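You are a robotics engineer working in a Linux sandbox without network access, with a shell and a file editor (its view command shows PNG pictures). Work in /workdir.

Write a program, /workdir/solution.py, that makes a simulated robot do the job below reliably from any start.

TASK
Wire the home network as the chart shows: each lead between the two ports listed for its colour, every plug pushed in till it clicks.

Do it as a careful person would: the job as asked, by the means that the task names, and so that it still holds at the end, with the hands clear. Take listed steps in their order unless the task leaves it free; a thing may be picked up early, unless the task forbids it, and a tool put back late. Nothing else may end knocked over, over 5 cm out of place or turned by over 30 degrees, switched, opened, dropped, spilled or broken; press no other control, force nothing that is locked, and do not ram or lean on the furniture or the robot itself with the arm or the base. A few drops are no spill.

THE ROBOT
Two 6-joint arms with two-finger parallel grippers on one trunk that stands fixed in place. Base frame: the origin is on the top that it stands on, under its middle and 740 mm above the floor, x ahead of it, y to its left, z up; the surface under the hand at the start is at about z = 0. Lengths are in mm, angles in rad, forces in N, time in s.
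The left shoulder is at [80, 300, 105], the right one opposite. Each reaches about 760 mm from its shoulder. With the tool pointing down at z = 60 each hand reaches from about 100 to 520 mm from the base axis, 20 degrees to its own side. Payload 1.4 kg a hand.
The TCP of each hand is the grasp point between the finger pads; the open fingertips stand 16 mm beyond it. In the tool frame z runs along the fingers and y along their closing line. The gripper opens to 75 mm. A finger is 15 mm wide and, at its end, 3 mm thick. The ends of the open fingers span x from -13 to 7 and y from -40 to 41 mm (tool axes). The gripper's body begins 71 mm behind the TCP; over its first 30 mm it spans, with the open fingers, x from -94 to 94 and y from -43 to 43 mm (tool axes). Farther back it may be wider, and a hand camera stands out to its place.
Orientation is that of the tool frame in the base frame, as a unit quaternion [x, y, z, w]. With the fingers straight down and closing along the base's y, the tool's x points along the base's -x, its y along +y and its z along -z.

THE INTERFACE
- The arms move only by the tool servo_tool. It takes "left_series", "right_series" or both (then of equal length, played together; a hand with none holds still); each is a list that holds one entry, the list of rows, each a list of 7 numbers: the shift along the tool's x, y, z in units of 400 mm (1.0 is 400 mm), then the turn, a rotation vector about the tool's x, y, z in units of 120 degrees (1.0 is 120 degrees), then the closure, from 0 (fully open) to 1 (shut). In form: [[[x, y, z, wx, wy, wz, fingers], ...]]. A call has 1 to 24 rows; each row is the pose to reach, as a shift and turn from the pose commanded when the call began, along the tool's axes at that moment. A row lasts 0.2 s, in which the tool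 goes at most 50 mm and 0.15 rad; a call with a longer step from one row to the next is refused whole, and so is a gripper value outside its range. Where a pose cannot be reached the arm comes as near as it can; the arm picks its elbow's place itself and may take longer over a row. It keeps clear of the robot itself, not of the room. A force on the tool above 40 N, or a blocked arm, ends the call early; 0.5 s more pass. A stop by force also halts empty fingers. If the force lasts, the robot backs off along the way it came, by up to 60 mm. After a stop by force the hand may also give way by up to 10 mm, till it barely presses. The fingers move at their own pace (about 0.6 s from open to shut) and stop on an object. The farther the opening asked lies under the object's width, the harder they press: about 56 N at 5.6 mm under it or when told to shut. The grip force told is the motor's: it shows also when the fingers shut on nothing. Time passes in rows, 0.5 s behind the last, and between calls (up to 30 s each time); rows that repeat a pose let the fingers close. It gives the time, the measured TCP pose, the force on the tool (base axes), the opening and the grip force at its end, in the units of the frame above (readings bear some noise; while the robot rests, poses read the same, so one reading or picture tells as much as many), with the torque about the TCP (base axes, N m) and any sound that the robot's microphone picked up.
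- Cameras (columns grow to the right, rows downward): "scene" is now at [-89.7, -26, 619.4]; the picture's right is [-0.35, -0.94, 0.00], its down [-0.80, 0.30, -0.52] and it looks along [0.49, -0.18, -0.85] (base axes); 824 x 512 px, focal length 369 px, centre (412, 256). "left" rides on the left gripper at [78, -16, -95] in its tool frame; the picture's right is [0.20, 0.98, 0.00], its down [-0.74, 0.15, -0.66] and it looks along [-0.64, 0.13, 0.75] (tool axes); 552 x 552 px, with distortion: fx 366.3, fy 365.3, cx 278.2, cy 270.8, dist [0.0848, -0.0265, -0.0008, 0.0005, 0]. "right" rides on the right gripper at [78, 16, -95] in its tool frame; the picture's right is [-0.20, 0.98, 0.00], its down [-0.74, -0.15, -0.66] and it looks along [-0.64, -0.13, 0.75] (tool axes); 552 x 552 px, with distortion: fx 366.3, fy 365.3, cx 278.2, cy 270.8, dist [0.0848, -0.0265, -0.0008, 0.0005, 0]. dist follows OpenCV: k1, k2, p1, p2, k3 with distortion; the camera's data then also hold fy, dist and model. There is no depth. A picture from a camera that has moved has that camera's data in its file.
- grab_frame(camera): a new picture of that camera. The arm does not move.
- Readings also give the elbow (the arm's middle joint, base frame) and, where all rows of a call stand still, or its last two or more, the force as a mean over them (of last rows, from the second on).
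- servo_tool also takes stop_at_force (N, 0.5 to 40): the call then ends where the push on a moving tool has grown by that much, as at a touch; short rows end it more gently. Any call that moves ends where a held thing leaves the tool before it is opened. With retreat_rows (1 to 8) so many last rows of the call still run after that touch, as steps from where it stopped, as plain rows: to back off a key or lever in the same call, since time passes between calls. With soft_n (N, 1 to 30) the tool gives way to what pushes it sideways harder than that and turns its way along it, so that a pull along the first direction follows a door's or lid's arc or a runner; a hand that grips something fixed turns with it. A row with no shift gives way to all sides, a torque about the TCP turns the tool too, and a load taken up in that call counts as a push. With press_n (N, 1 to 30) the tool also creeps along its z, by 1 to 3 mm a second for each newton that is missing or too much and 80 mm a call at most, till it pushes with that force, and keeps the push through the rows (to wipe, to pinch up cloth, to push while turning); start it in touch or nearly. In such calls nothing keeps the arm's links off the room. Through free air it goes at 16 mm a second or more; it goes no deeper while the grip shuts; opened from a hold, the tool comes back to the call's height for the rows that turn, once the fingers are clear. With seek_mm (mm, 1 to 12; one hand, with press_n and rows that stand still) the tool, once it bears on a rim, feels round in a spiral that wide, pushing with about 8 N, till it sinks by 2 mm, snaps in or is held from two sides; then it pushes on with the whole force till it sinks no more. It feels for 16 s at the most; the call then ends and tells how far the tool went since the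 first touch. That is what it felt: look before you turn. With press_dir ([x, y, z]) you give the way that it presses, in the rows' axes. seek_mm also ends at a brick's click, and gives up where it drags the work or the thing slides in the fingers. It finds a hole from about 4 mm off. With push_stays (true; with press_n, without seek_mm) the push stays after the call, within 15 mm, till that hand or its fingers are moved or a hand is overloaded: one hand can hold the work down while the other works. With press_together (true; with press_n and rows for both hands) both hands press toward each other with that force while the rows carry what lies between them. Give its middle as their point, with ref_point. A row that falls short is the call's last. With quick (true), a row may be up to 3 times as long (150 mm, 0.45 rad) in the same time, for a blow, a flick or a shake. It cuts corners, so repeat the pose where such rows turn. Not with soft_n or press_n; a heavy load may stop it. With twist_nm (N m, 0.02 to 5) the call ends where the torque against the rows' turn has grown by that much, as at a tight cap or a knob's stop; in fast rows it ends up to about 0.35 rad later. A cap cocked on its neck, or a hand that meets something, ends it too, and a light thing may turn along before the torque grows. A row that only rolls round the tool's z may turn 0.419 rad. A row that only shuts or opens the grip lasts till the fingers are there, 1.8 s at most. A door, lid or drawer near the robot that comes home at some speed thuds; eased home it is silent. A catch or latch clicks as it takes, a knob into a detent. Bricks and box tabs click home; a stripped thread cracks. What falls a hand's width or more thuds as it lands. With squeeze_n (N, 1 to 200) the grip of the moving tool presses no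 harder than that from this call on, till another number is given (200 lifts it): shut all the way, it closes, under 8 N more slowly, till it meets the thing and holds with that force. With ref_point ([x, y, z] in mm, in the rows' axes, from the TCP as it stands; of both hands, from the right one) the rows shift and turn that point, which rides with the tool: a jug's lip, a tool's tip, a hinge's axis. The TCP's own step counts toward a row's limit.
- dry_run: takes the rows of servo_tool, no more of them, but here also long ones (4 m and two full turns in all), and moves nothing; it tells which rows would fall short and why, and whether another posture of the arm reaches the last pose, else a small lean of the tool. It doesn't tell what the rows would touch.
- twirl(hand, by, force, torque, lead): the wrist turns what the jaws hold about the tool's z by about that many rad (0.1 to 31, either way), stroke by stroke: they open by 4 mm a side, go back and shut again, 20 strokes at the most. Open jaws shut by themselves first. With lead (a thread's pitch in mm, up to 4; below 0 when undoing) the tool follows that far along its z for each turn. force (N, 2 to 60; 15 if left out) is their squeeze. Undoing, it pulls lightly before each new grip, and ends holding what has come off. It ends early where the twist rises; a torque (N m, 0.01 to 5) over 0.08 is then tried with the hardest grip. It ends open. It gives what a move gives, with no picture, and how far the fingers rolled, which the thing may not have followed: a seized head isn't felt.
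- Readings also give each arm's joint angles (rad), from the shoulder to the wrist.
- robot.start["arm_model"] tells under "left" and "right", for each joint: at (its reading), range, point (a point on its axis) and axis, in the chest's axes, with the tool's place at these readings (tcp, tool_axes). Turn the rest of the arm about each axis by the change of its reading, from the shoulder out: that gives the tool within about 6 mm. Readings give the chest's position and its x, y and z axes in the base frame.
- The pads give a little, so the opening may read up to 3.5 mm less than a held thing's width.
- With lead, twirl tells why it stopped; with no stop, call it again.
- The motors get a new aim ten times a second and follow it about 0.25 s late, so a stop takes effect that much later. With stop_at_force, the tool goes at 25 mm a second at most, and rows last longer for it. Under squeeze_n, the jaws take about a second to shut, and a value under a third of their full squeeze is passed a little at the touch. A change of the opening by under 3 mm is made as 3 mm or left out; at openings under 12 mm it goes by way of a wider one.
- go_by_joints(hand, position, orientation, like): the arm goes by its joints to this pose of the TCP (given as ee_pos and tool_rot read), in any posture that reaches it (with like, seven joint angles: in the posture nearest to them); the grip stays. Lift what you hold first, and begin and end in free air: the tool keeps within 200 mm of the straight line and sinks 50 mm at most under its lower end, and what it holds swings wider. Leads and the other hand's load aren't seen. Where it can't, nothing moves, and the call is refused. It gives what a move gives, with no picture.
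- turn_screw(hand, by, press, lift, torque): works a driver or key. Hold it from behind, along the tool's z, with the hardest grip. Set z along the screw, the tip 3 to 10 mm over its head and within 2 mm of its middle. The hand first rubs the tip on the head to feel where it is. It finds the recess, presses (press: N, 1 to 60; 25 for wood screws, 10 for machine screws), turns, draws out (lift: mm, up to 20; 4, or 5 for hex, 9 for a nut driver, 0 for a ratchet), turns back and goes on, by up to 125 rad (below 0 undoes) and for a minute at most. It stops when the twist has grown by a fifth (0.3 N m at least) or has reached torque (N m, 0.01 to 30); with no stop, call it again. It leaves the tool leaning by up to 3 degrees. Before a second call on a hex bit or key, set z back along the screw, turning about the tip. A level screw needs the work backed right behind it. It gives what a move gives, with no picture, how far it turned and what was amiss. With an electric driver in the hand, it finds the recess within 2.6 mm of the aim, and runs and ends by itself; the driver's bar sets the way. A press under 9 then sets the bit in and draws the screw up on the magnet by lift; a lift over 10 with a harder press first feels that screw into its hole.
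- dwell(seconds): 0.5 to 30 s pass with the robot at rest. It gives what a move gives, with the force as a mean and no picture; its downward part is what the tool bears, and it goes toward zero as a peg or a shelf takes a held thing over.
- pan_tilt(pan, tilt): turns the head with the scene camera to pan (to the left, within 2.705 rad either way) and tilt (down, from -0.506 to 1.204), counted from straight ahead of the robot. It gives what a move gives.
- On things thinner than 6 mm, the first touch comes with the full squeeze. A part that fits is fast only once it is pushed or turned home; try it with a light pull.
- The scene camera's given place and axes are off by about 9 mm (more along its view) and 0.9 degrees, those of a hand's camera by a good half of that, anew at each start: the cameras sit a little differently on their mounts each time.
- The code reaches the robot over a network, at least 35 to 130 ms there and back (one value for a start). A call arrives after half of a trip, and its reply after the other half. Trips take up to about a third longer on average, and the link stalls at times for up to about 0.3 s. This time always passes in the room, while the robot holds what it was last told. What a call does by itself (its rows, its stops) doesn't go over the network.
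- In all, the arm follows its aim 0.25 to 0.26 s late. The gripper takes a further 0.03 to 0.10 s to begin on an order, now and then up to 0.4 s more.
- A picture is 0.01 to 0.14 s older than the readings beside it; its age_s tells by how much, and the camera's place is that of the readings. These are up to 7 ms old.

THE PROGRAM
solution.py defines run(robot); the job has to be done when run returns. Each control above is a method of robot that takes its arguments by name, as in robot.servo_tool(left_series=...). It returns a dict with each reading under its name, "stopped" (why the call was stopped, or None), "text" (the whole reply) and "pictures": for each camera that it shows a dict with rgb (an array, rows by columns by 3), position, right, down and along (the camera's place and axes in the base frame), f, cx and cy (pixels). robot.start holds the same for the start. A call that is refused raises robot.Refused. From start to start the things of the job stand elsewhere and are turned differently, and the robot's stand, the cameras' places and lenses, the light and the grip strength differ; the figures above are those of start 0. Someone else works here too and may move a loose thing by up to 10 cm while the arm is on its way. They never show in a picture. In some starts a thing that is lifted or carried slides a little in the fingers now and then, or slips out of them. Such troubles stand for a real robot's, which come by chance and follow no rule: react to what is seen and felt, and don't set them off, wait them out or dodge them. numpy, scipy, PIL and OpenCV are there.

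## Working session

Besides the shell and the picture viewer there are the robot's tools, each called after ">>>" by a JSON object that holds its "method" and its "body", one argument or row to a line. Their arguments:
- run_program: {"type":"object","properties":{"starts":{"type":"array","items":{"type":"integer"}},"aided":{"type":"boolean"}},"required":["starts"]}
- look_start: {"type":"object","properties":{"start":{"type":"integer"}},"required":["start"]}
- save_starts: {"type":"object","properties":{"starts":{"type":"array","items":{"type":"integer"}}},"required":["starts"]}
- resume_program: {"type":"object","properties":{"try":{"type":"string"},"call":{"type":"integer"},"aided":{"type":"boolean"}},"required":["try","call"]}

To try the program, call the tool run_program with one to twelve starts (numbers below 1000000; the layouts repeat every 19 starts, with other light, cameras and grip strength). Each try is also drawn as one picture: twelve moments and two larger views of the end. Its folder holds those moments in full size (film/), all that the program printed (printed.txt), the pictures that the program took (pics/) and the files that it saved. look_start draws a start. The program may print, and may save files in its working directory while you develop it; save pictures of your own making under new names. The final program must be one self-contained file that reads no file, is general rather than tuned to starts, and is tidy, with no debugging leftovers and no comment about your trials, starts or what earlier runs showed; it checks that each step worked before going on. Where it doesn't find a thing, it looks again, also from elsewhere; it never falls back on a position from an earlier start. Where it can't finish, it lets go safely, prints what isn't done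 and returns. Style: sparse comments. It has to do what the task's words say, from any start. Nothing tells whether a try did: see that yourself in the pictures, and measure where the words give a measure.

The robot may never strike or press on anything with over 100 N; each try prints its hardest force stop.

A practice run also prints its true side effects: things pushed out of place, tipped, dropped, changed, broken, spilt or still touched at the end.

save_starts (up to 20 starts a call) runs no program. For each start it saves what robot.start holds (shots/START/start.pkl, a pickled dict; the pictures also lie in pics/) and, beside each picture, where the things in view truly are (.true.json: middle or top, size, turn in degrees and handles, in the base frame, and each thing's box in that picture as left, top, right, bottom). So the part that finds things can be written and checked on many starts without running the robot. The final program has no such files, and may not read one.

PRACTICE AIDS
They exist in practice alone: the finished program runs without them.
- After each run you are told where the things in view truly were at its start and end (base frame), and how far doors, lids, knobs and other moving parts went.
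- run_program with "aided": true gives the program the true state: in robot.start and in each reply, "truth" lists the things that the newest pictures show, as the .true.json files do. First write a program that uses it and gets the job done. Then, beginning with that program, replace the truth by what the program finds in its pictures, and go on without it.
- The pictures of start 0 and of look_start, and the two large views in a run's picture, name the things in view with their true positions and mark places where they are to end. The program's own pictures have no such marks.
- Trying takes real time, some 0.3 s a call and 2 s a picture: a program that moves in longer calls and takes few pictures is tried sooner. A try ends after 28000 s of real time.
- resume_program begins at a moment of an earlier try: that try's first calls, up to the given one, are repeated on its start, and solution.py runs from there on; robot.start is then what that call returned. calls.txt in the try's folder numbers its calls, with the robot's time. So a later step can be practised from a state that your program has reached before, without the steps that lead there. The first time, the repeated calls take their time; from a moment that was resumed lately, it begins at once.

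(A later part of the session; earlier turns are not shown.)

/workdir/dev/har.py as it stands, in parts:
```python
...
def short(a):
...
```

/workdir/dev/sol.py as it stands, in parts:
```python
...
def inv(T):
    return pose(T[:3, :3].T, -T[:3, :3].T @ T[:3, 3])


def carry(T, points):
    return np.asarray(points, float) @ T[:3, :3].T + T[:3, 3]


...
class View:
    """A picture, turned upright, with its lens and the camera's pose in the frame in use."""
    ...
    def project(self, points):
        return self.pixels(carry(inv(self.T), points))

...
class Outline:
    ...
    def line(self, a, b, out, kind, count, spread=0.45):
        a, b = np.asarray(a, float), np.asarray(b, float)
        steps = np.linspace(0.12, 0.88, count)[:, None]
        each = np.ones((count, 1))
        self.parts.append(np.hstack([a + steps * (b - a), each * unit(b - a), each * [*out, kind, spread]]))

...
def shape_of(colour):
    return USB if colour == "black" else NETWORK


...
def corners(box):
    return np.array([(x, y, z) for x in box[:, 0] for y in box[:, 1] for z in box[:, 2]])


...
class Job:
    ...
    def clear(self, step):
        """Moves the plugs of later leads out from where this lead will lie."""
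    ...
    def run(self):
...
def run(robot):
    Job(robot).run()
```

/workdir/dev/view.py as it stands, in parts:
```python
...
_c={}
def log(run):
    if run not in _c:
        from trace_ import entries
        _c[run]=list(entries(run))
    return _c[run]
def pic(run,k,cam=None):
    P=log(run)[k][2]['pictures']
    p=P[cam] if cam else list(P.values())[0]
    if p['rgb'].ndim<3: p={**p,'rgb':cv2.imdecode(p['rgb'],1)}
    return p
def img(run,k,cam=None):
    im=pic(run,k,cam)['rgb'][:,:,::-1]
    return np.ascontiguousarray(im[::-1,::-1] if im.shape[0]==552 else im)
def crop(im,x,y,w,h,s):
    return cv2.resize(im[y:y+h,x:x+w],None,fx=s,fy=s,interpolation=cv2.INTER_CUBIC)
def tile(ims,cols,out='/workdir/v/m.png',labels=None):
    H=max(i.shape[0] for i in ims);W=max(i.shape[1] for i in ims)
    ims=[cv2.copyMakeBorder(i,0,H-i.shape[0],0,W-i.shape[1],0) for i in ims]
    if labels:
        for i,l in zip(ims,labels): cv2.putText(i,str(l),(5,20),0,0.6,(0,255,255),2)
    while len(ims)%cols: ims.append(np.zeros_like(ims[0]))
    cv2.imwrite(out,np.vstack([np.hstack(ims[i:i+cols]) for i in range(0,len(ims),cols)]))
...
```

```bash
cd /workdir; cut -c1-150 runs/039_start23/trace.txt | grep -v "latch_up\|locate\|landing\|overview\|align\| rock.*[0-9] *$\|pick ->\|plug_in [LR]" | sed 's/-> None//; s/ \+/ /g' | head -220
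```

```text
 182 75 shut L 4 w 15.7 z 3.7
 183 77 play -> False STOP stopped in row 4 (left hand): the held thing left the tool; the commanded pose is now the measured one
 210 94 shut L 4 w 15.4 z 4.1
 211 96 play -> False STOP stopped in row 5 (left hand): the held thing left the tool; the commanded pose is now the measured one
 236 114 shut L 4 w 0.0 z 13.3
 239 114 JAM 32 w 0.0
 240 122 bear_down L 10 w 0.0 z 11.3
 268 140 shut L 2 w 16.2 z 4.7
 269 142 play -> False STOP stopped in row 4 (left hand): the held thing left the tool; the commanded pose is now the measured one
 296 158 shut L 8 w 16.2 z 5.9
 299 158 JAM 25 w 13.6
 300 165 bear_down L 14 w 13.6 z 0.3
 304 168 plug_end red False
 330 168 pick L red <-83.5 193.7 4.6 | -22 -2 1> (0.52,0.00) False
 334 168 fingers -> (0,True,0.00,24.80,5.46) 
 340 181 shut L 4 w 13.6 z 2.8
 341 184 bear_down L 10 w 13.9 z 0.9
 343 186 shut L 20 w 13.3 z 1.1
 346 186 refit L -> (<-85.0 194.6 6.5 | -20 -1 0>,0.84) held <34.7 -0.2 5.6 | 0 -1 0>
 352 190 refit L -> (<-16.2 292.6 42.6 | 0 -1 -0>,0.90) held <34.6 -0.3 5.9 | -0 -2 0>
 355 190 offset L modem LAN -> [-1.22 1.48 11.24] 
 356 197 gauge L modem LAN held <36.4 -0.2 5.2 | -0 -2 0>
 359 197 offset L modem LAN -> [2.83 0.27 0.12] 
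 362 203 offset L modem LAN -> [9.49 -0.42 -0.21] 
 363 207 rock L modem LAN 18 11.00 3 4 -> True -340.0 snap
 366 212 plug_end red False
 386 212 pick L red <-95.1 146.8 6.4 | -64 -2 0> (0.52,0.00) False
 391 212 fingers -> (0,True,0.00,24.80,5.46) 
 397 227 shut L 4 w 13.6 z 3.1
 398 230 bear_down L 10 w 13.9 z 0.8
 400 232 shut L 20 w 13.3 z 0.8
 403 232 refit L -> (<-94.4 147.7 6.2 | -62 -1 -0>,0.94) held <35.2 -0.3 5.3 | -0 -1 0>
 409 237 refit L -> (<-14.5 217.0 41.0 | 0 0 -0>,0.81) held <35.1 -0.3 5.4 | -0 -2 -0>
 412 237 offset L firewall WAN -> [-0.88 0.20 10.67] 
 413 244 gauge L firewall WAN held <36.5 -0.1 4.9 | -0 -2 -0>
 416 244 offset L firewall WAN -> [3.31 0.05 -0.42] 
 419 250 offset L firewall WAN -> [8.59 -0.51 -0.35] 
 420 254 rock L firewall WAN 18 11.00 3 4 -> True -363.0 snap
 423 259 plug_end blue False
 437 264 pick R blue <-23.4 -7.0 6.2 | 4 -1 0> (0.52,0.00) False
 444 272 fingers -> (0,True,0.00,24.80,5.46) 
 451 282 shut R 4 w 13.6 z 3.0
 453 284 shut R 20 w 13.0 z 3.1
 456 284 refit R -> (<-26.5 -4.6 6.6 | 3 -3 1>,0.75) held <36.7 0.5 4.8 | -0 -3 -0>
 462 289 refit R -> (<-15.5 -264.9 43.8 | 1 0 0>,0.82) held <36.5 0.4 4.8 | -0 -3 -0>
 465 289 offset R panel D -> [-4.31 1.86 10.94] 
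 466 296 gauge R panel D held <41.5 -0.1 3.1 | -0 -3 -0>
 469 296 offset R panel D -> [0.96 2.78 -0.37] 
 472 296 offset R panel D -> [3.56 0.29 1.05] 
 475 306 offset R panel D -> [6.70 -0.46 1.94] 
 477 314 rock R panel D 24 11.00 3 7 -> True -425.0 snap
 480 319 plug_end blue False
 503 319 pick L blue <-83.8 -9.6 2.0 | 58 4 -0> (0.52,0.00) False
 507 319 fingers -> (0,True,0.00,24.80,5.46) 
 514 339 shut L 4 w 13.6 z 3.4
 516 341 shut L 20 w 13.0 z 3.3
 519 341 refit L -> (<-85.2 -10.7 3.8 | 55 4 0>,0.71) held <34.7 -0.0 0.7 | -1 4 0>
 526 346 refit L -> (<-16.6 -15.8 41.4 | -0 1 0>,0.61) held <34.8 0.2 0.5 | -0 5 0>
 529 346 offset L switch 5 -> [0.85 -2.46 14.51] 
 530 353 gauge L switch 5 held <34.4 0.1 0.7 | -0 5 0>
 533 353 offset L switch 5 -> [0.72 -2.62 -0.90] 
 536 353 offset L switch 5 -> [3.31 -0.15 -0.28] 
 539 362 offset L switch 5 -> [7.58 0.04 -0.19] 
 540 367 rock L switch 5 18 11.00 3 4 -> True -294.0 snap
 543 371 plug_end teal False
 555 371 pick R teal <-1.0 -433.2 5.7 | -12 -3 1> (0.52,0.00) True
 559 371 fingers -> (0,True,0.00,24.80,5.46) 
 565 385 shut R 4 w 13.6 z 3.6
 567 387 shut R 20 w 13.3 z 3.6
 571 387 refit R -> (<-1.1 -431.3 6.1 | -13 -2 1>,0.79) held <35.8 -0.2 2.4 | -0 -3 0>
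 577 393 refit R -> (<-17.1 -107.9 44.1 | 1 -0 -0>,0.82) held <35.5 -0.3 2.1 | -0 -3 -0>
 580 393 offset R switch 8 -> [-1.15 -1.81 15.70] 
 581 400 gauge R switch 8 held <37.2 -0.5 1.5 | -0 -3 -0>
 584 400 offset R switch 8 -> [1.97 -0.91 1.45] 
 587 406 offset R switch 8 -> [2.81 -0.98 0.73] 
 590 406 offset R switch 8 -> [2.64 -1.07 2.06] 
 593 413 offset R switch 8 -> [5.72 -0.91 2.33] 
 595 422 rock R switch 8 24 11.00 3 7 -> True -323.0 snap
 598 426 plug_end black False
 814 426 pick R black <-69.3 -327.8 0.5 | 8 7 1> (0.52,0.00) True
 828 426 fingers -> (0,True,0.00,26.80,5.46) 
 834 452 shut R 4 w 0.0 z 10.9
 838 459 shut R 4 w 15.4 z 8.0
 839 461 bear_down R 10 w 15.4 z 7.8
 841 464 shut R 20 w 15.1 z 7.9
 845 464 refit R -> (<-79.3 -322.6 8.4 | 6 8 1>,0.24) held <14.4 0.0 1.6 | 0 2 -0>
 852 468 refit R -> (<-20.4 -467.1 40.9 | 0 1 0>,0.03) held <14.3 0.3 0.5 | 0 2 -0>
 852 468 plug_in MISHAP the plug has shifted between the fingers
 852 468 plug_end MISHAP the plug has shifted between the fingers
 852 468 put_down R
 855 474 lay R <-128.0 -360.0 4.5 | 0 0 0>
 858 480 inspect (backup USB)
 864 480 shortfall black backup USB k=860
 864 480 plug_end black False
 956 480 pick R black <-95.3 -356.6 3.9 | -3 1 -3> (0.52,0.38) True
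 970 480 fingers -> (-2,False,-0.75,32.30,5.50) 
 978 505 shut R 4 w 15.7 z 1.7
 980 507 shut R 20 w 15.4 z 1.8
 984 507 refit R -> (<-97.0 -353.4 4.3 | 27 18 0>,0.31) held <24.9 -0.1 9.2 | 0 1 -0>
 991 513 refit R -> (<-14.8 -467.4 39.6 | 0 0 1>,0.44) held <24.8 -0.2 9.0 | 0 1 -0>
 994 513 offset R backup USB -> [6.12 -0.43 16.97] 
 995 520 gauge R backup USB held <19.3 0.5 10.9 | 0 1 -0>
 998 520 offset R backup USB -> [0.54 -0.33 -0.60] 
1001 525 offset R backup USB -> [1.03 -0.16 -0.79] 
1004 525 offset R backup USB -> [1.06 3.08 -1.00] 
1007 525 offset R backup USB -> [0.66 -2.70 2.78] 
1010 525 offset R backup USB -> [1.01 1.13 -2.40] 
1013 539 offset R backup USB -> [1.11 1.04 -2.12] 
1016 539 offset R backup USB -> [0.97 -0.34 -0.41] 
1019 546 offset R backup USB -> [0.80 -0.33 -0.44] 
1022 546 offset R backup USB -> [1.27 0.01 1.25] 
1025 553 offset R backup USB -> [1.08 -0.09 1.22] 
1028 553 offset R backup USB -> [0.97 1.27 0.17] 
1031 553 offset R backup USB -> [0.78 -1.99 -1.47] 
1031 553 plug_in MISHAP the plug missed its port
1031 553 plug_end MISHAP the plug missed its port
1031 553 put_down R
1034 566 lay R <-128.0 -336.0 4.5 | 0 0 0>
1037 572 inspect (backup USB)
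1043 572 shortfall black backup USB k=1039
1043 572 plug_end black False
1128 572 pick R black <-122.4 -340.0 12.1 | 0 -11 -0> (0.52,0.00) True
1132 572 fingers -> (0,False,0.25,14.30,-1.22) 
1140 594 shut R 4 w 17.4 z 0.2
1144 600 shut R 4 w 15.7 z 10.0
1145 601 play -> True SHORT ached as far as the arm can: row 4 (row 4: the arm would meet the robot's body; short by 11.0 mm and 0.035 rad) right
1145 601 bear_down R 10 w 15.7 z 4.5
1148 604 shut R 20 w 15.1 z 5.6
1152 604 refit R -> (<-120.2 -336.6 14.1 | 0 -15 1>,0.23) held <27.7 0.3 7.0 | -0 -10 0>
1158 609 refit R -> (<-15.5 -469.0 44.1 | 1 0 -0>,0.71) held <27.7 0.4 6.7 | -0 -10 0>
1161 609 offset R backup USB -> [-3.13 2.10 11.65] 
1162 616 gauge R backup USB held <31.7 -0.0 5.3 | -0 -10 0>
1165 616 offset R backup USB -> [1.79 1.06 -0.37] 
1168 622 offset R backup USB -> [5.35 0.04 0.12] 
1169 627 rock R backup USB 18 6.10 3 4 -> True -389.0 snap
1172 631 plug_end black False
1304 631 pick R black <-99.8 -300.2 2.4 | 52 -1 -1> (0.52,-0.38) True
1320 651 fingers -> (0,False,0.75,19.30,-1.12) COVERED
1328 665 shut R 4 w 3.8 z 7.8
1332 671 shut R 4 w 4.1 z 1.5
1336 677 shut R 4 w 4.1 z -0.5
1340 685 shut R 4 w 4.1 z -0.6
1344 692 shut R 4 w 4.1 z -0.6
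1346 694 shut R 20 w 3.5 z -0.4
1348 698 pick MISHAP the grip missed
1348 698 plug_end MISHAP the grip missed
1348 698 plug_end black True
1369 698 move_plug black <-78.5 -321.9 0.8 | 60 -1 6> None
1372 698 pick R black <-78.5 -321.9 0.8 | 60 -1 6> (0.14,0.00) True
1376 698 fingers -> (15,False,-0.75,25.30,4.03) 
1377 713 table -0.4 -> -0.3
1383 717 shut R 4 w 15.4 z 0.4
1385 720 shut R 20 w 15.1 z 0.4
1388 720 refit R -> (<-80.8 -322.8 4.0 | 57 1 -0>,0.89) held <14.0 -0.1 9.1 | -1 -21 0>
1390 724 lay R <-152.0 -304.0 4.5 | 85 0 0>
1393 730 plug_end black False
1411 730 pick R black <-151.0 -305.9 0.1 | 86 -0 5> (0.52,0.00) True
1416 730 fingers -> (0,False,0.00,26.80,5.46) COVERED
1420 751 table -0.5 -> -0.2
1426 756 shut R 4 w 15.4 z 2.7
1428 759 shut R 20 w 15.1 z 2.7
1432 759 refit R -> (<-151.8 -310.5 4.6 | 86 0 -0>,0.26) held <28.7 0.2 2.0 | -0 0 0>
1439 766 refit R -> (<-15.4 -392.7 40.4 | 1 1 0>,0.59) held <29.7 0.8 2.4 | -0 1 0>
1442 766 offset R server USB -> [-4.95 0.67 9.29] 
1443 773 gauge R server USB held <35.2 0.3 0.3 | -0 1 0>
1446 773 offset R server USB -> [1.56 1.01 -1.48] 
1449 779 offset R server USB -> [3.56 0.38 -1.03] 
1450 783 rock R server USB 18 6.10 3 4 -> True -361.0 snap
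1453 788 plug_end purple False
1469 794 pick L purple <-123.8 -156.8 4.6 | 12 -1 0> (0.52,0.00) False
1485 801 fingers -> (0,False,-0.50,23.80,4.41) COVERED
1486 806 table 2.6 -> 1.2
1492 812 shut L 4 w 13.6 z 2.2
1494 814 shut L 20 w 13.0 z 2.1
1498 814 refit L -> (<-123.6 -157.3 3.7 | 14 4 -1>,0.52) held <39.0 -0.2 0.1 | 0 5 -0>
1505 820 refit L -> (<-17.9 -78.0 44.5 | 1 -1 0>,0.67) held <39.5 0.5 2.0 | 2 3 0>
1508 820 offset L switch 7 -> [-1.71 -2.04 11.66] 
1509 827 gauge L switch 7 held <41.7 0.7 1.2 | 2 3 0>
1512 827 offset L switch 7 -> [2.50 -0.07 -0.90] 
1515 833 offset L switch 7 -> [8.40 0.23 0.72] 
1516 837 rock L switch 7 18 11.00 3 4 -> True -265.0 snap
1519 842 plug_end purple False
1542 842 pick R purple <-116.1 -215.1 8.7 | -34 -1 -1> (0.52,0.00) False
1546 842 fingers -> (0,True,-1.75,21.30,2.12) 
1554 862 shut R 4 w 0.0 z 6.4
1558 868 shut R 4 w 0.0 z 4.0
1562 874 shut R 4 w 0.0 z 2.5
1566 881 shut R 4 w 0.3 z 2.0
1570 892 shut R 4 w 0.0 z 2.1
1572 894 shut R 20 w 0.0 z 2.1
1574 898 pick MISHAP the grip missed
1574 898 plug_end MISHAP the grip missed
1574 898 plug_end purple True
1575 904 play -> True SHORT far as the arm can: row 10 (row 10: joint 4 at its end (1 is at the shoulder); short by 33.0 mm and 0.07 rad) right
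```

```bash
cd /workdir; for s in 13 3 8; do cut -c1-150 runs/039_start$s/trace.txt | grep -v "landing\|overview\|align\|refit\|locate [a-z]*$" | sed 's/-> None//; s/ \+/ /g' | head -90; done; cat dev/vk.py
```

```text
 155 32 locate -> (<-18.9 177.7 2.8 | 1 2 3>,<-36.0 125.4 4.5 | -25 -1 10>) 
 155 32 pick L red <-18.9 177.7 2.8 | 1 2 3> (0.52,0.00) False
 168 32 fingers -> (0,False,0.00,24.80,5.46) 
 169 70 table 0.2 -> 0.1
 172 70 latch_up -> 1.31 
 175 74 shut L 4 w 11.8 z 0.9
 177 76 shut L 20 w 11.5 z 0.9
 181 76 latch_up -> 2.36 
 181 76 pick -> 1 
 181 76 LIE red 1
 183 79 pick L red <-36.0 125.4 4.5 | -25 -1 10> (0.52,0.00) False
 196 79 fingers -> (-2,False,0.00,24.80,5.46) 
 197 86 table 0.8 -> 0.4
 200 86 latch_up -> 1.04 
 203 90 shut L 4 w 11.8 z 1.1
 205 93 shut L 20 w 11.3 z 1.1
 208 93 latch_up -> 0.40 
 208 93 pick -> 1 
 208 93 LIE red 1
 213 93 apex 23 20 [-199.35 199.25 2.75] 92 2
 213 93 pinch L red 1.61
 219 107 look L True -> . NOT PLACED
 219 107 cord_shift red -> [-18.00 17.00 0.00] 
 224 119 shut L 20 w 0.0 z 1.4
 226 122 pinch MISHAP the grip missed
 243 122 locate -> (<-13.4 176.2 3.5 | 0 3 3>,<-28.7 124.0 4.7 | -25 -2 10>) 
 243 122 pick L red <-13.4 176.2 3.5 | 0 3 3> (0.52,0.38) False
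 256 122 fingers -> (0,False,0.75,33.30,5.50) 
 258 140 table 0.0 -> 0.0
 261 140 latch_up -> 2.31 
 264 145 shut L 4 w 12.0 z 1.1
 266 147 shut L 20 w 11.5 z 1.1
 270 147 latch_up -> 0.13 
 270 147 pick -> 1 
 270 147 LIE red 1
 272 150 pick L red <-28.7 124.0 4.7 | -25 -2 10> (0.52,0.38) False
 285 150 fingers -> (-2,False,0.50,30.80,4.91) 
 286 157 table 0.3 -> 0.2
 289 157 latch_up -> 0.56 
 292 162 shut L 4 w 11.3 z 1.1
 294 165 shut L 20 w 11.3 z 1.1
 298 165 latch_up -> 0.41 
 298 165 pick -> 1 
 298 165 LIE red 1
 303 165 apex 23 20 [-193.48 169.45 2.75] -104 -14
 303 165 pinch L red -1.82
 307 165 look L True -> . NOT PLACED
 307 165 cord_shift red -> [-17.00 -13.00 0.00] 
 308 180 play -> False STOP stopped in row 4 (left hand): the held thing left the tool; the commanded pose is now the measured one
 308 180 descend MISHAP the arm was stopped
 308 180 pinch MISHAP the arm was stopped
 333 181 locate -> (<-47.2 216.0 16.1 | -44 -2 -2>,<-82.8 218.2 3.6 | -60 -1 1>) 
 333 181 pick L red <-47.2 216.0 16.1 | -44 -2 -2> (0.52,-0.38) False
 338 181 fingers -> (0,False,0.00,15.80,-1.28) 
 343 181 latch_up -> 4.00 
 346 206 shut L 4 w 13.9 z 1.1
 348 209 shut L 20 w 13.4 z 1.1
 351 209 latch_up -> 4.00 
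 351 209 pick -> 0 
 351 209 LIE red 0
 353 212 pick L red <-82.8 218.2 3.6 | -60 -1 1> (0.52,-0.38) False
 357 212 fingers -> (0,True,0.25,31.30,5.50) 
 361 212 latch_up -> 3.09 
 363 222 shut L 4 w 13.4 z 2.8
 364 224 bear_down L 10 w 13.4 z 1.9
 366 227 shut L 20 w 13.2 z 2.0
 369 227 latch_up -> 3.42 
 369 227 pick -> 0 
 369 227 LIE red 0
 374 227 apex 22 20 [-162.04 370.16 2.75] -151 -61
 374 227 pinch L red 0.51
 379 241 look L True -> . NOT PLACED
 379 241 cord_shift red -> [2.00 3.00 0.00] 
 383 252 descend -> False LANDED
 386 255 shut L 20 w 0.0 z 24.0
 388 258 pinch MISHAP the grip missed
 407 258 locate -> (<-41.2 208.0 14.0 | -55 -4 3>,<-90.9 209.9 9.3 | -73 -1 7>) 
 407 258 pick L red <-41.2 208.0 14.0 | -55 -4 3> (0.14,0.00) False
 411 258 fingers -> (0,False,0.25,12.30,-0.75) 
 416 258 latch_up -> 1.45 
 419 278 shut L 4 w 0.0 z 15.8
 423 284 shut L 4 w 0.0 z 13.2
 427 290 shut L 4 w 0.0 z 14.8
 431 296 shut L 4 w 0.0 z 13.5
 435 301 shut L 4 w 0.0 z 8.1
 437 304 shut L 20 w 0.0 z 8.1
 439 307 pick MISHAP the grip missed
 439 307 pick L red <-90.9 209.9 9.3 | -73 -1 7> (0.14,0.44) False
 443 307 fingers -> (0,True,-1.50,31.80,5.50) 
 448 307 latch_up -> 0.49 
 162 32 locate -> (<-20.9 115.7 10.6 | 12 -7 -0>,<-23.1 75.3 5.5 | -17 -2 -0>) 
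 162 32 pick L orange <-20.9 115.7 10.6 | 12 -7 -0> (0.52,0.00) False
 166 32 fingers -> (0,False,1.75,21.30,2.12) 
 168 73 table -0.8 -> -0.3
 171 73 latch_up -> 0.22 
 174 77 shut L 4 w 13.8 z 0.8
 176 79 shut L 20 w 13.4 z 0.7
 179 79 latch_up -> 0.17 
 179 79 pick -> 2 
 179 79 LIE orange 2
 181 82 pick L orange <-23.1 75.3 5.5 | -17 -2 -0> (0.52,0.00) False
 185 82 fingers -> (0,False,-1.00,22.80,3.54) 
 186 89 table -0.5 -> -0.2
 189 89 latch_up -> 0.25 
 192 93 shut L 4 w 13.8 z 0.9
 194 96 shut L 20 w 13.4 z 0.9
 197 96 latch_up -> 0.36 
 197 96 pick -> 2 
 197 96 LIE orange 2
 202 96 apex 31 27 [-236.14 101.78 2.75] -93 -3
 202 96 pinch L orange -1.61
 206 96 look L True -> . NOT PLACED
 206 96 cord_shift orange -> [0.00 1.00 0.00] 
 211 119 shut L 20 w 3.8 z 0.6
 153 32 locate -> (<-82.2 108.0 5.3 | 36 -3 -3>,<-64.7 78.3 4.1 | 26 -5 -5>) 
 153 32 pick L orange <-82.2 108.0 5.3 | 36 -3 -3> (0.52,0.00) False
 166 32 fingers -> (0,False,0.25,24.30,4.98) 
 167 71 table -0.9 -> -0.3
 170 71 latch_up -> 0.43 
 173 75 shut L 4 w 11.5 z 0.3
 175 78 shut L 20 w 11.5 z 0.3
 178 78 latch_up -> 0.50 
 178 78 pick -> 1 
 178 78 LIE orange 1
 180 81 pick L orange <-64.7 78.3 4.1 | 26 -5 -5> (0.52,0.00) False
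 193 81 fingers -> (2,False,0.00,24.80,5.45) 
 194 87 table -0.7 -> -0.3
 197 87 latch_up -> 0.71 
 200 91 shut L 4 w 11.8 z 0.5
 202 94 shut L 20 w 11.5 z 0.5
 206 94 latch_up -> 0.66 
 206 94 pick -> 1 
 206 94 LIE orange 1
# python3 vk.py cols scale RUN:k:k ... : the last picture at or before k
from view import *
import view
ims=[];lab=[];sc=float(sys.argv[2])
for a in sys.argv[3:]:
    run,*ks=a.split(':');run=run if '_' in run else os.environ.get('R','037')+'_start'+run;L=log(run)
    for k in map(int,ks):
        while L[k][0]!='grab_frame': k-=1
        i=img(run,k);ims.append(cv2.resize(i,None,fx=sc*552/i.shape[1],fy=sc*552/i.shape[1],interpolation=cv2.INTER_AREA));lab.append(f'{run[9:]}:{k}')
    view._c.clear()
tile(ims,int(sys.argv[1]),labels=lab)
```

```bash
cd /workdir/dev; R=039 python3 vk.py 4 0.7 13:155:213:219:303:307:333:374:379 8:153:210 3:202:206
```

```text
(no output)
```

View /workdir/v/m.png

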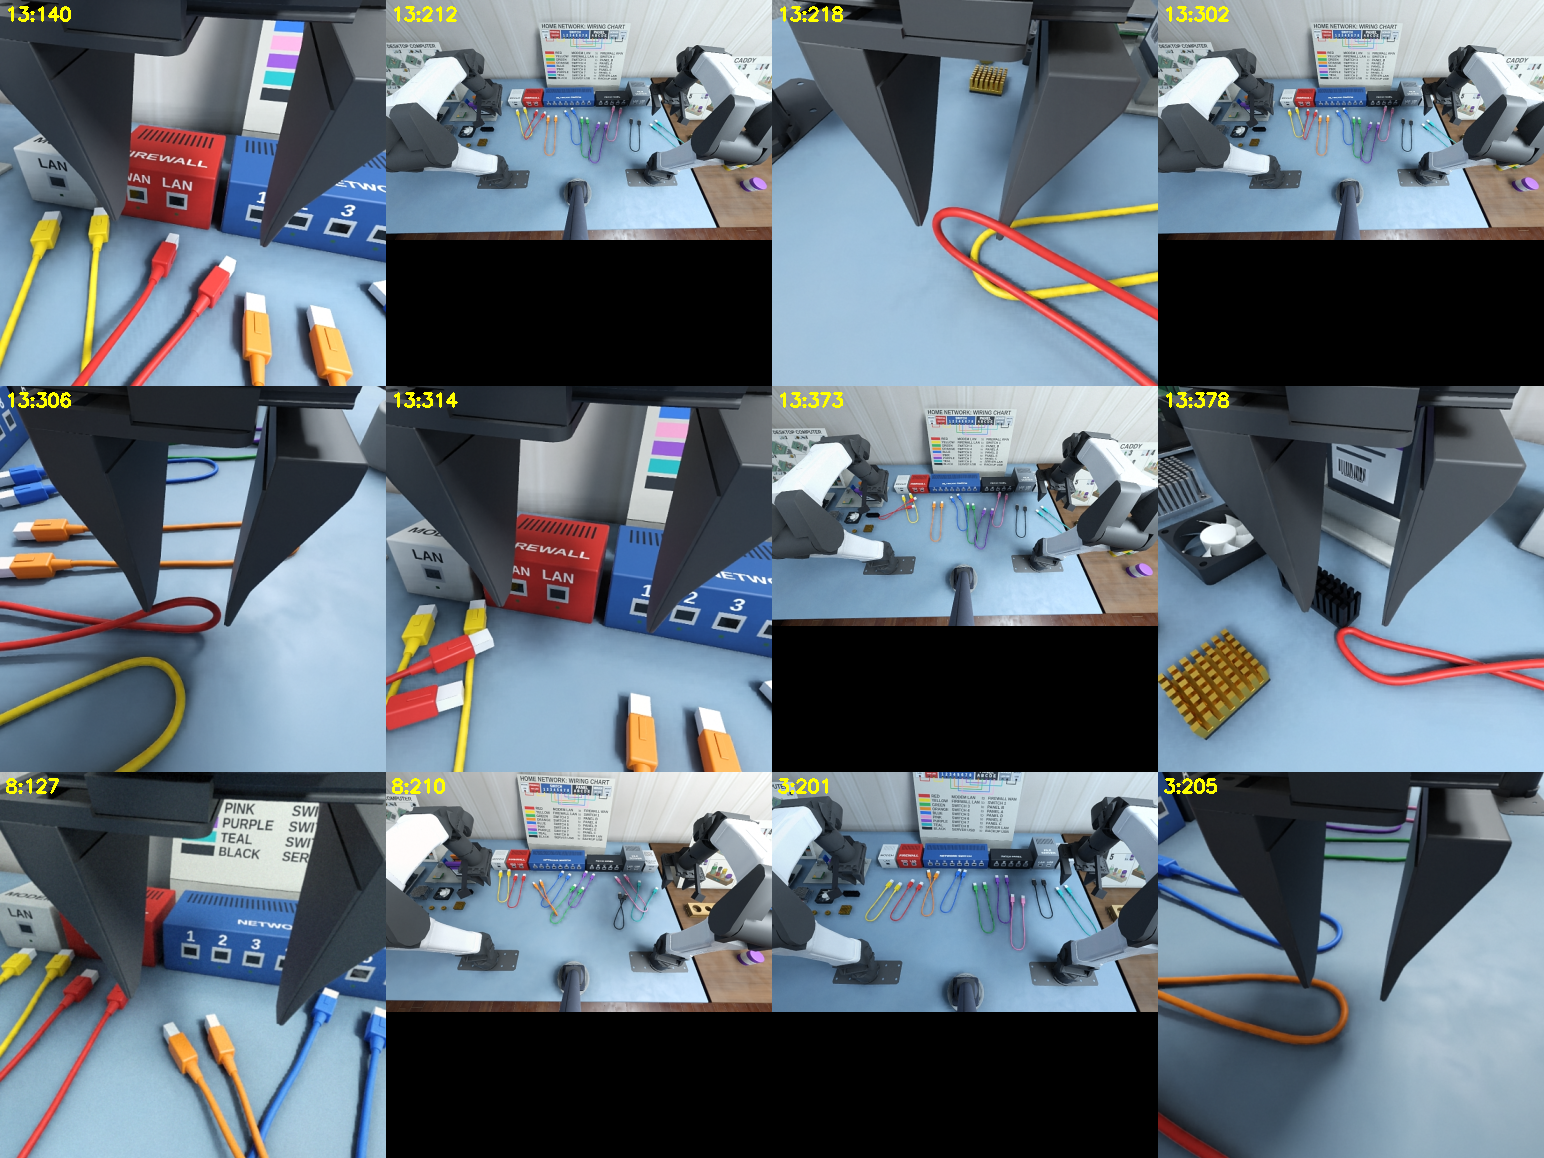

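```bash
cd /workdir/dev; cat hv.py | head -30; R=039 python3 hv.py 5 310 23:828:832:845:970:976:1132:1320:1326:1546:1552
```

```text
# python3 hv.py cols size RUN:k ... : the hover picture that follows pick line k, with the present fit
from hov import *
cols,size=int(sys.argv[1]),int(sys.argv[2]);ims=[];lab=[]
for a in sys.argv[3:]:
    run,*ks=a.split(':');run=run if '_' in run else os.environ.get('R','034')+'_start'+run;H=list(hovers(run))
    for k0 in ks:
        k,c,P,v=next(h for h in H if h[0]>int(k0));B,h=fit_lying(v,c,P)
        print(run,k,c,short(P),short(B),short(h));ims.append(draw(v,c,B,half=int(os.environ.get('H',110)),size=size));lab.append(f'{run[9:]}:{k}')
    import view;view._c.clear()
tile(ims,cols,labels=lab)
039_start23 958 black <-95.3 -356.6 3.9 | -3 1 -3> <-93.9 -360.7 6.2 | 4 17 3> 32/47
039_start23 958 black <-95.3 -356.6 3.9 | -3 1 -3> <-93.9 -360.7 6.2 | 4 17 3> 32/47
039_start23 958 black <-95.3 -356.6 3.9 | -3 1 -3> <-93.9 -360.7 6.2 | 4 17 3> 32/47
039_start23 1130 black <-122.4 -340.0 12.1 | 0 -11 0> <-121.4 -340.2 13.8 | 1 -15 -2> 46/47
039_start23 1130 black <-122.4 -340.0 12.1 | 0 -11 0> <-121.4 -340.2 13.8 | 1 -15 -2> 46/47
039_start23 1308 black <-99.8 -300.2 2.4 | 52 -1 -1> <-101.4 -300.5 4.5 | 52 0 0> 21/48
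039_start23 1374 black <-78.5 -321.9 0.8 | 60 -1 6> <-81.6 -321.9 4.5 | 59 0 0> 48/48
039_start23 1374 black <-78.5 -321.9 0.8 | 60 -1 6> <-81.6 -321.9 4.5 | 59 0 0> 48/48Traceback (most recent call last):
  File "/workdir/dev/hv.py", line 7, in <module>
    k,c,P,v=next(h for h in H if h[0]>int(k0));B,h=fit_lying(v,c,P)
            ~~~~^^^^^^^^^^^^^^^^^^^^^^^^^^^^^^
StopIteration
```

View /workdir/v/m.png

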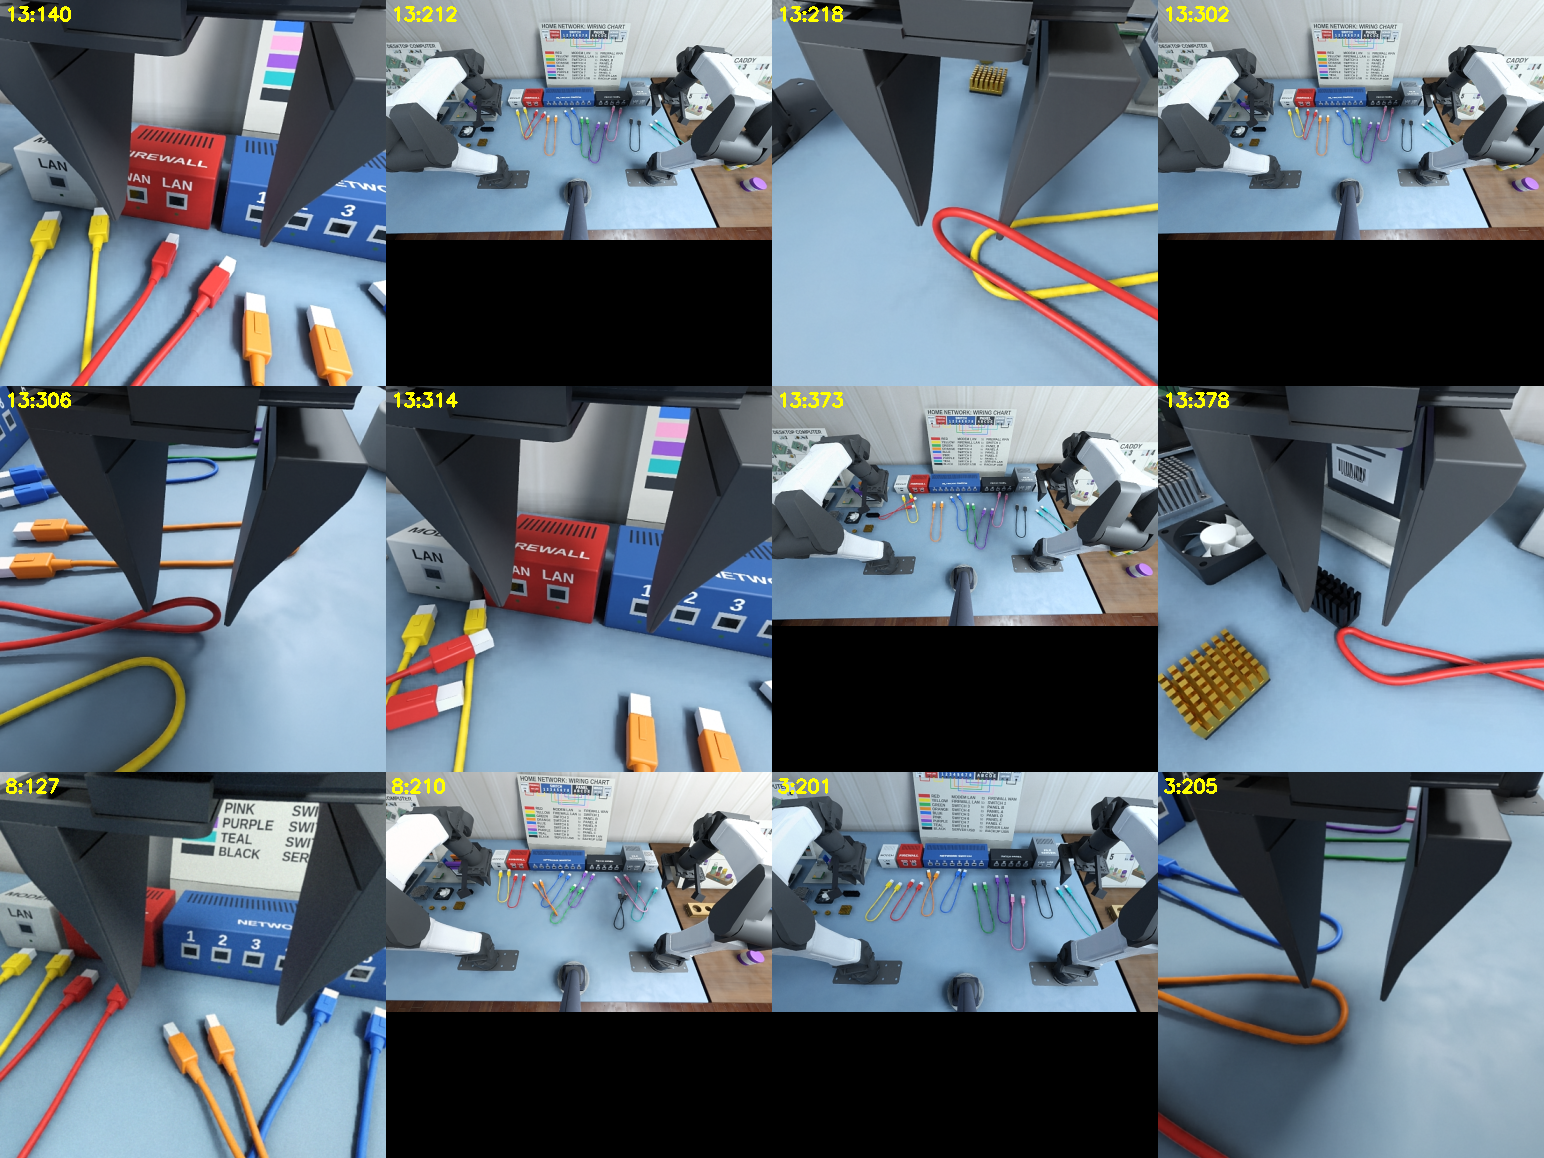

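```bash
cd /workdir/dev; cat > pf.py <<'EOF'
# python3 pf.py cols size RUN:k:k ... : the last hand picture at or before k, cropped, with the last fit on it (env H half size, G gamma)
from view import *
import view
from sol import *
cols,size=int(sys.argv[1]),int(sys.argv[2]);ims=[];lab=[];H=int(os.environ.get('H',130));G=float(os.environ.get('G',1))
for a in sys.argv[3:]:
    run,*ks=a.split(':');run=run if '_' in run else os.environ.get('R',sorted(glob.glob('/workdir/runs/*'))[-1].split('/')[-1][:3])+'_start'+run;L=log(run)
    for k in map(int,ks):
        while L[k][0]!='grab_frame' or L[k][1]['camera']=='scene': k-=1
        v=View(pic(run,k));F=[e[2] for e in L[k:k+300] if e[0]=='plug' and e[1]==k];F=[f for f in F if f.get('final')] or F
        cx=276+(-6 if L[k][1]['camera']=='left' else 6);cy=min(340,552-H);s=size/2/H;cx=min(max(cx,H),552-H)
        im=crop(np.uint8(255*(v.rgb[...,::-1]/255)**G),cx-H,cy-H,2*H,2*H,s)
        if F and not os.environ.get('N'):
            f=F[-1];v.T=f['T'];sh=shape_of(f['colour'])
            for box in(sh.nose_box,sh.body_box):
                p=(v.project(carry(f['P'],corners(box)))-(cx-H,cy-H)+0.5)*s
                for i,j in((1,3),(3,7),(7,5),(5,1),(0,1),(2,3),(0,2)): cv2.line(im,tuple(np.int32(p[i]*16)),tuple(np.int32(p[j]*16)),(0,255,255),1,cv2.LINE_AA,4)
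        ims.append(im);lab.append(f'{run[9:]}:{k}')
    view._c.clear()
tile(ims,cols,labels=lab)
EOF
G=0.7 python3 pf.py 5 300 23:828:832:845:970:976:1132:1320:1326:1546:1552
```

```text
(no output)
```

View /workdir/v/m.png

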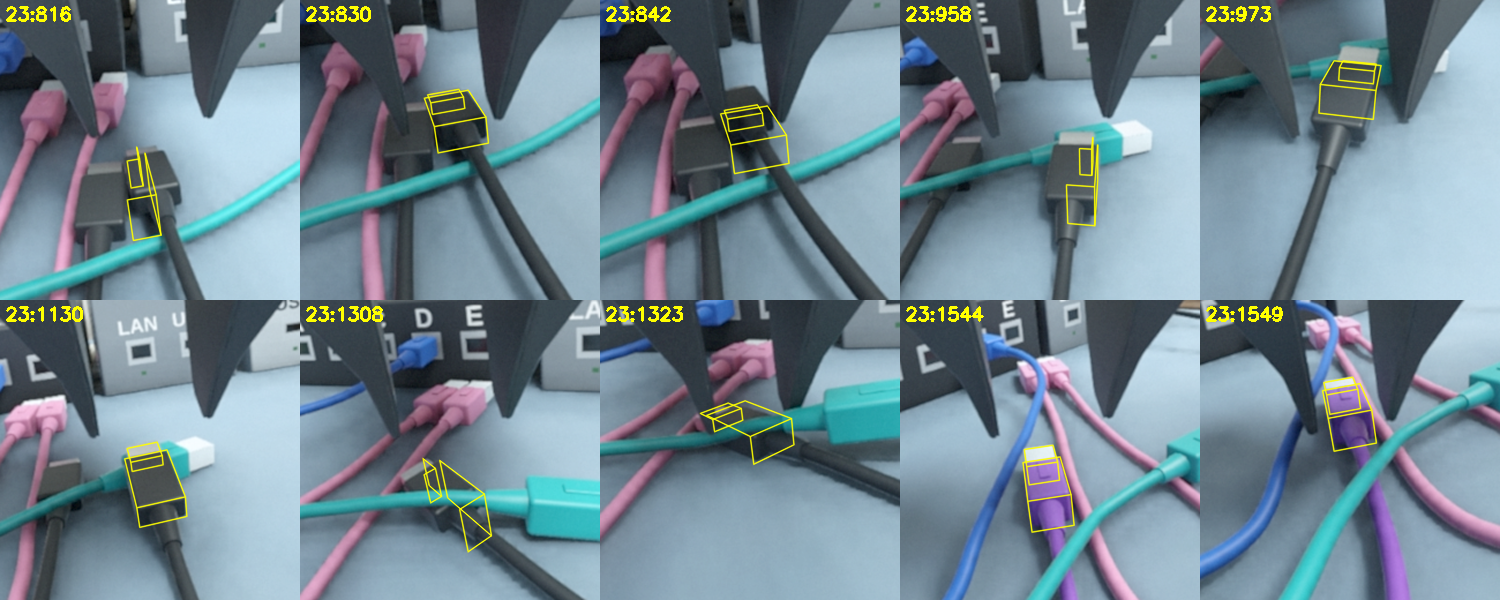

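```bash
cd /workdir/dev; cat > lg.py <<'EOF'
# python3 lg.py RUN from to
from view import *
from har import short,np,carry,inv
run=sys.argv[1];L=log(run)
for k in range(int(sys.argv[2]),int(sys.argv[3])):
    n,a,r=L[k]
    if n=='plug': print(k,'plug',short(r['P']))
    elif n=='note':
        if a!='scene': print(k,'note placed',r['placed'],'tips seen',short(carry(r['T']@inv(r['mount']),(5,0,16))),'arm',short(carry(r['tool'],(5,0,16))))
    elif n=='servo_tool':
        s='left' if 'left_series' in a else 'right';print(k,s[0],len(a[s+'_series'][0]),'rows',r.get(s+'_ee_pos'),'w',r.get(s+'_width'),'F',r.get(s+'_ft_force'),'g',r.get(s+'_gripper_force'),r.get('stopped') or '',r.get('heard') or '')
    else: print(k,n)
EOF
python3 lg.py 039_start23 1542 1576; ls ../runs/039_start23/film
```

```text
1542 plug <-82.2 -86.6 6.6 | 173 1 0>
1543 r 19 rows [243.1, -40.1, 58.6] w 32.5 F [1.1, 3.1, 0.8] g 0.1  
1544 grab_frame
1545 note placed True tips seen [-143.05 -195.36 33.57] arm [-143.50 -195.30 33.89]
1546 plug <-112.5 -214.3 5.1 | -38 -2 0>
1547 r 11 rows [243.1, -37.9, 48.3] w 21.5 F [-1.0, -1.7, -1.8] g 0.1  
1548 r 6 rows [244.3, -35.3, 31.7] w 21.5 F [-0.1, -0.3, 2.0] g 0.1  
1549 grab_frame
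1550 note placed True tips seen [-139.01 -189.56 7.32] arm [-142.38 -191.01 7.39]
1551 plug <-108.0 -217.0 4.9 | -41 -2 -2>
1552 r 5 rows [246.6, -35.7, 31.7] w 21.5 F [0.4, 5.3, 1.0] g 0.1  
1553 r 5 rows [246.4, -36.7, 30.7] w 0.0 F [1.6, 3.6, -0.3] g 43.5  
1554 r 1 rows [246.4, -36.6, 30.7] w 0.0 F [0.4, 3.7, -0.3] g 43.9  
1555 r 3 rows [246.1, -36.8, 30.7] w 20.9 F [0.5, 1.8, -0.9] g 0.2  
1556 r 4 rows [245.8, -36.3, 28.6] w 20.9 F [-0.1, 1.4, 3.5] g 0.0  
1557 r 5 rows [246.7, -34.9, 28.4] w 0.0 F [0.1, 1.0, 2.6] g 0.6  
1558 r 1 rows [246.7, -34.9, 28.4] w 0.0 F [-0.3, 0.3, 2.3] g 0.1  
1559 r 3 rows [245.8, -35.9, 27.9] w 20.9 F [-0.2, 1.7, 2.1] g 0.0  
1560 r 4 rows [246.0, -35.8, 27.4] w 20.9 F [-1.4, 0.9, 4.6] g 0.1  
1561 r 5 rows [248.2, -32.3, 27.0] w 0.0 F [-0.9, -0.3, 4.7] g 0.6  
1562 r 1 rows [248.2, -32.3, 27.0] w 0.0 F [-0.8, 0.6, 4.3] g 0.4  
1563 r 3 rows [246.9, -34.0, 27.3] w 21.2 F [0.1, -1.1, 2.3] g 0.0  
1564 r 4 rows [247.0, -34.5, 26.7] w 21.2 F [0.7, 0.7, 4.4] g 0.1  
1565 r 5 rows [249.9, -29.1, 26.7] w 0.3 F [-0.1, 2.3, 5.2] g 0.0  
1566 r 1 rows [249.9, -29.1, 26.7] w 0.3 F [0.1, 1.9, 6.3] g 0.1  
1567 r 3 rows [248.7, -31.9, 27.3] w 21.2 F [-0.5, -0.6, 1.2] g 0.1  
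1568 r 4 rows [248.4, -32.4, 26.6] w 21.2 F [-1.1, 0.5, 5.2] g 0.1  
1569 r 5 rows [252.4, -26.8, 26.9] w 0.0 F [-0.3, 1.4, 5.4] g 0.1  
1570 r 1 rows [252.4, -26.8, 26.9] w 0.0 F [0.2, 2.2, 6.0] g 0.0  
1571 r 5 rows [252.4, -26.8, 26.9] w 0.0 F [-0.3, 1.5, 5.6] g 0.0  
1572 r 1 rows [252.4, -26.8, 26.9] w 0.0 F [-0.2, 1.2, 4.8] g 0.1  
1573 r 3 rows [251.5, -27.9, 27.3] w 9.9 F [-0.3, 0.2, 2.1] g 0.0  
1574 r 4 rows [252.8, -28.6, 88.2] w 10.1 F [-1.1, -0.6, -2.5] g 0.0  
1575 r 10 rows [455.5, -247.3, 114.9] w 69.9 F [-8.8, -0.5, -3.2] g 0.2  
00_0s.png
01_60s.png
02_80s.png
03_119s.png
04_176s.png
05_247s.png
06_314s.png
07_438s.png
08_603s.png
09_741s.png
10_825s.png
11_904s.png
```

```bash
cd /workdir/dev; python3 - <<'EOF'
from view import *
a=crop(img('039_start23',1549),140,170,280,280,1.8)
L=log('039_start23');k=max(k for k in range(len(L)) if L[k][0]=='grab_frame');k0=max(k for k in range(1540) if L[k][0]=='grab_frame')
b=crop(img('039_start23',k),350,200,140,140,3.6)
tile([crop(img('039_start23',k0),60,110,420,420,1.2),a,b],3)
EOF
```

```text
(no output)
```

View /workdir/v/m.png

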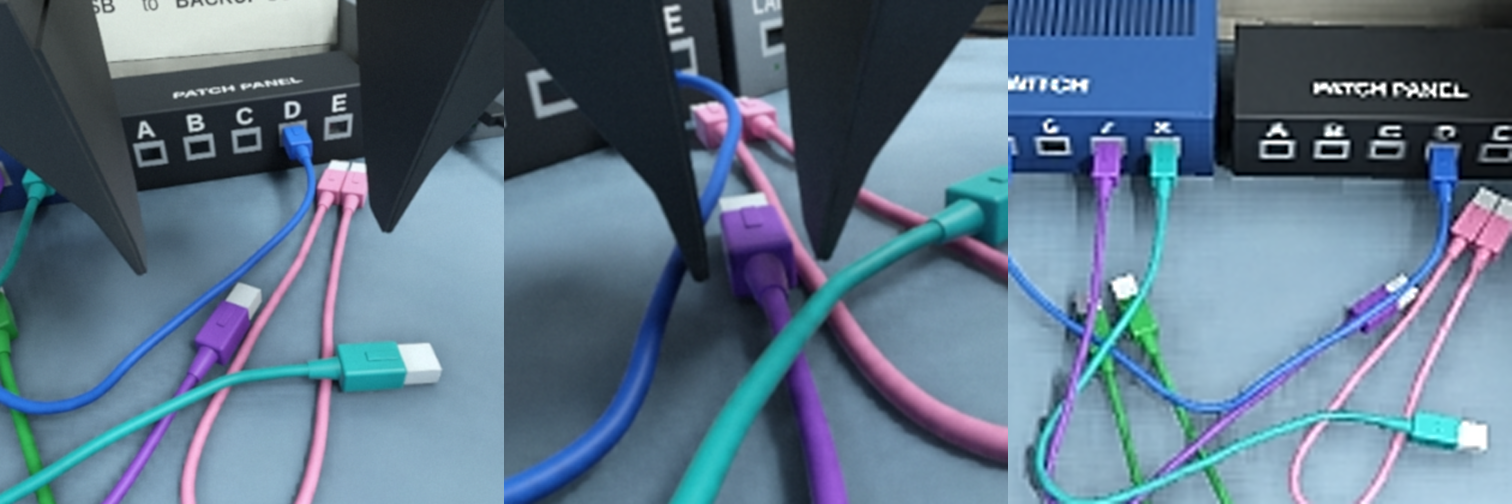

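```bash
cd /workdir/dev; python3 lg.py 039_start23 178 187|cut -c1-150; python3 lg.py 039_start23 207 214|cut -c1-150;python3 lg.py 039_start23 263 272|cut -c1-150; python3 lg.py 039_start2 144 153|cut -c1-150;  python3 lg.py 039_start2 286 294|cut -c1-150; N=1 H=70 python3 pf.py 6 250 2:151:154:183:186 23:299:302
```

```text
178 plug <-22.2 110.4 5.7 | 8 -2 -0>
179 l 9 rows [336.1, 244.3, 46.5] w 24.1 F [-2.1, 2.5, -0.6] g 0.1  
180 l 8 rows [336.5, 243.9, 25.4] w 24.1 F [-0.3, -0.9, 4.8] g 0.1  
181 l 5 rows [337.7, 243.1, 24.8] w 15.7 F [0.8, -1.1, 2.6] g 3.6  
182 l 1 rows [337.7, 243.2, 24.8] w 15.7 F [0.1, -1.4, 3.1] g 3.7  
183 l 15 rows [337.5, 241.9, 47.8] w 0.0 F [-0.8, -0.2, 0.1] g 6.9 stopped in row 4 (left hand): the held thing left the tool; the commanded pose is n
184 go_by_joints
185 l 9 rows [313.8, 230.4, 88.9] w 70.2 F [2.0, -1.5, -0.4] g 0.0  
186 grab_frame
207 l 15 rows [334.7, 256.3, 38.9] w 24.1 F [-2.9, -1.3, -1.4] g 0.1  
208 l 8 rows [331.9, 255.8, 19.6] w 24.1 F [-0.5, 2.0, 5.7] g 0.1  
209 l 5 rows [333.9, 256.2, 18.0] w 15.4 F [-0.5, 0.9, 5.0] g 2.7  
210 l 1 rows [334.0, 256.1, 18.0] w 15.4 F [0.3, 0.4, 4.9] g 2.8  
211 l 19 rows [334.4, 255.3, 43.0] w 0.0 F [-0.9, 0.3, 0.1] g 38.1 stopped in row 5 (left hand): the held thing left the tool; the commanded pose is n
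212 go_by_joints
213 l 10 rows [318.4, 231.4, 93.3] w 70.2 F [-3.9, 1.2, -1.6] g 0.0  
263 note placed True tips seen [-52.05 112.58 32.95] arm [-52.04 112.55 32.92]
264 plug <-18.2 116.5 4.9 | 10 -1 1>
265 l 14 rows [336.2, 259.3, 38.9] w 24.4 F [-3.1, -1.9, -0.8] g 0.0  
266 l 8 rows [335.0, 257.3, 19.7] w 24.4 F [-1.4, 1.5, 7.2] g 0.0  
267 l 5 rows [336.6, 257.3, 18.6] w 16.2 F [-2.2, 0.3, 5.0] g 4.5  
268 l 1 rows [336.7, 257.3, 18.6] w 16.2 F [-1.4, 0.7, 4.9] g 4.2  
269 l 19 rows [339.2, 259.4, 43.2] w 0.0 F [-0.4, 1.0, -2.9] g 2.2 stopped in row 4 (left hand): the held thing left the tool; the commanded pose is n
270 go_by_joints
271 l 11 rows [318.5, 233.5, 91.4] w 70.2 F [-2.7, 1.9, -2.2] g 0.0  
144 plug <-59.6 106.4 5.8 | -3 -1 -0>
145 l 9 rows [346.7, 197.7, 40.1] w 24.0 F [-2.8, 4.4, -0.9] g 0.1  
146 l 8 rows [345.6, 197.9, 18.9] w 24.0 F [-0.6, 0.1, 5.0] g 0.0  
147 l 5 rows [346.9, 196.7, 18.3] w 15.6 F [-0.3, 0.1, 2.7] g 4.1  
148 l 1 rows [346.9, 196.8, 18.3] w 15.6 F [-0.9, 0.6, 3.4] g 3.6  
149 l 15 rows [345.2, 200.6, 24.5] w 13.4 F [-0.7, -0.6, 5.7] g 6.9  
150 grab_frame
151 note placed True tips seen [-96.87 107.39 9.75] arm [-96.86 108.09 9.17]
152 l 9 rows [344.6, 199.7, 17.1] w 13.8 F [-1.1, 0.0, 0.0] g 5.4  
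286 plug <-58.3 112.9 5.7 | -4 -1 -0>
287 l 12 rows [347.3, 203.6, 38.8] w 24.5 F [-2.6, 4.6, -0.9] g 0.0  
288 l 8 rows [348.0, 204.8, 19.9] w 24.1 F [-0.7, -1.7, 6.2] g 0.0  
289 l 5 rows [349.0, 203.6, 18.7] w 16.2 F [1.2, -2.3, 7.1] g 5.8  
290 l 1 rows [349.0, 203.6, 18.7] w 16.2 F [0.4, -2.9, 6.2] g 5.4  
291 l 19 rows [350.4, 202.0, 39.3] w 0.0 F [-0.1, -1.4, -0.2] g 4.0 stopped in row 4 (left hand): the held thing left the tool; the commanded pose is 
292 go_by_joints
293 l 11 rows [319.7, 277.9, 89.3] w 70.2 F [4.7, -1.6, 0.7] g 0.1  
```

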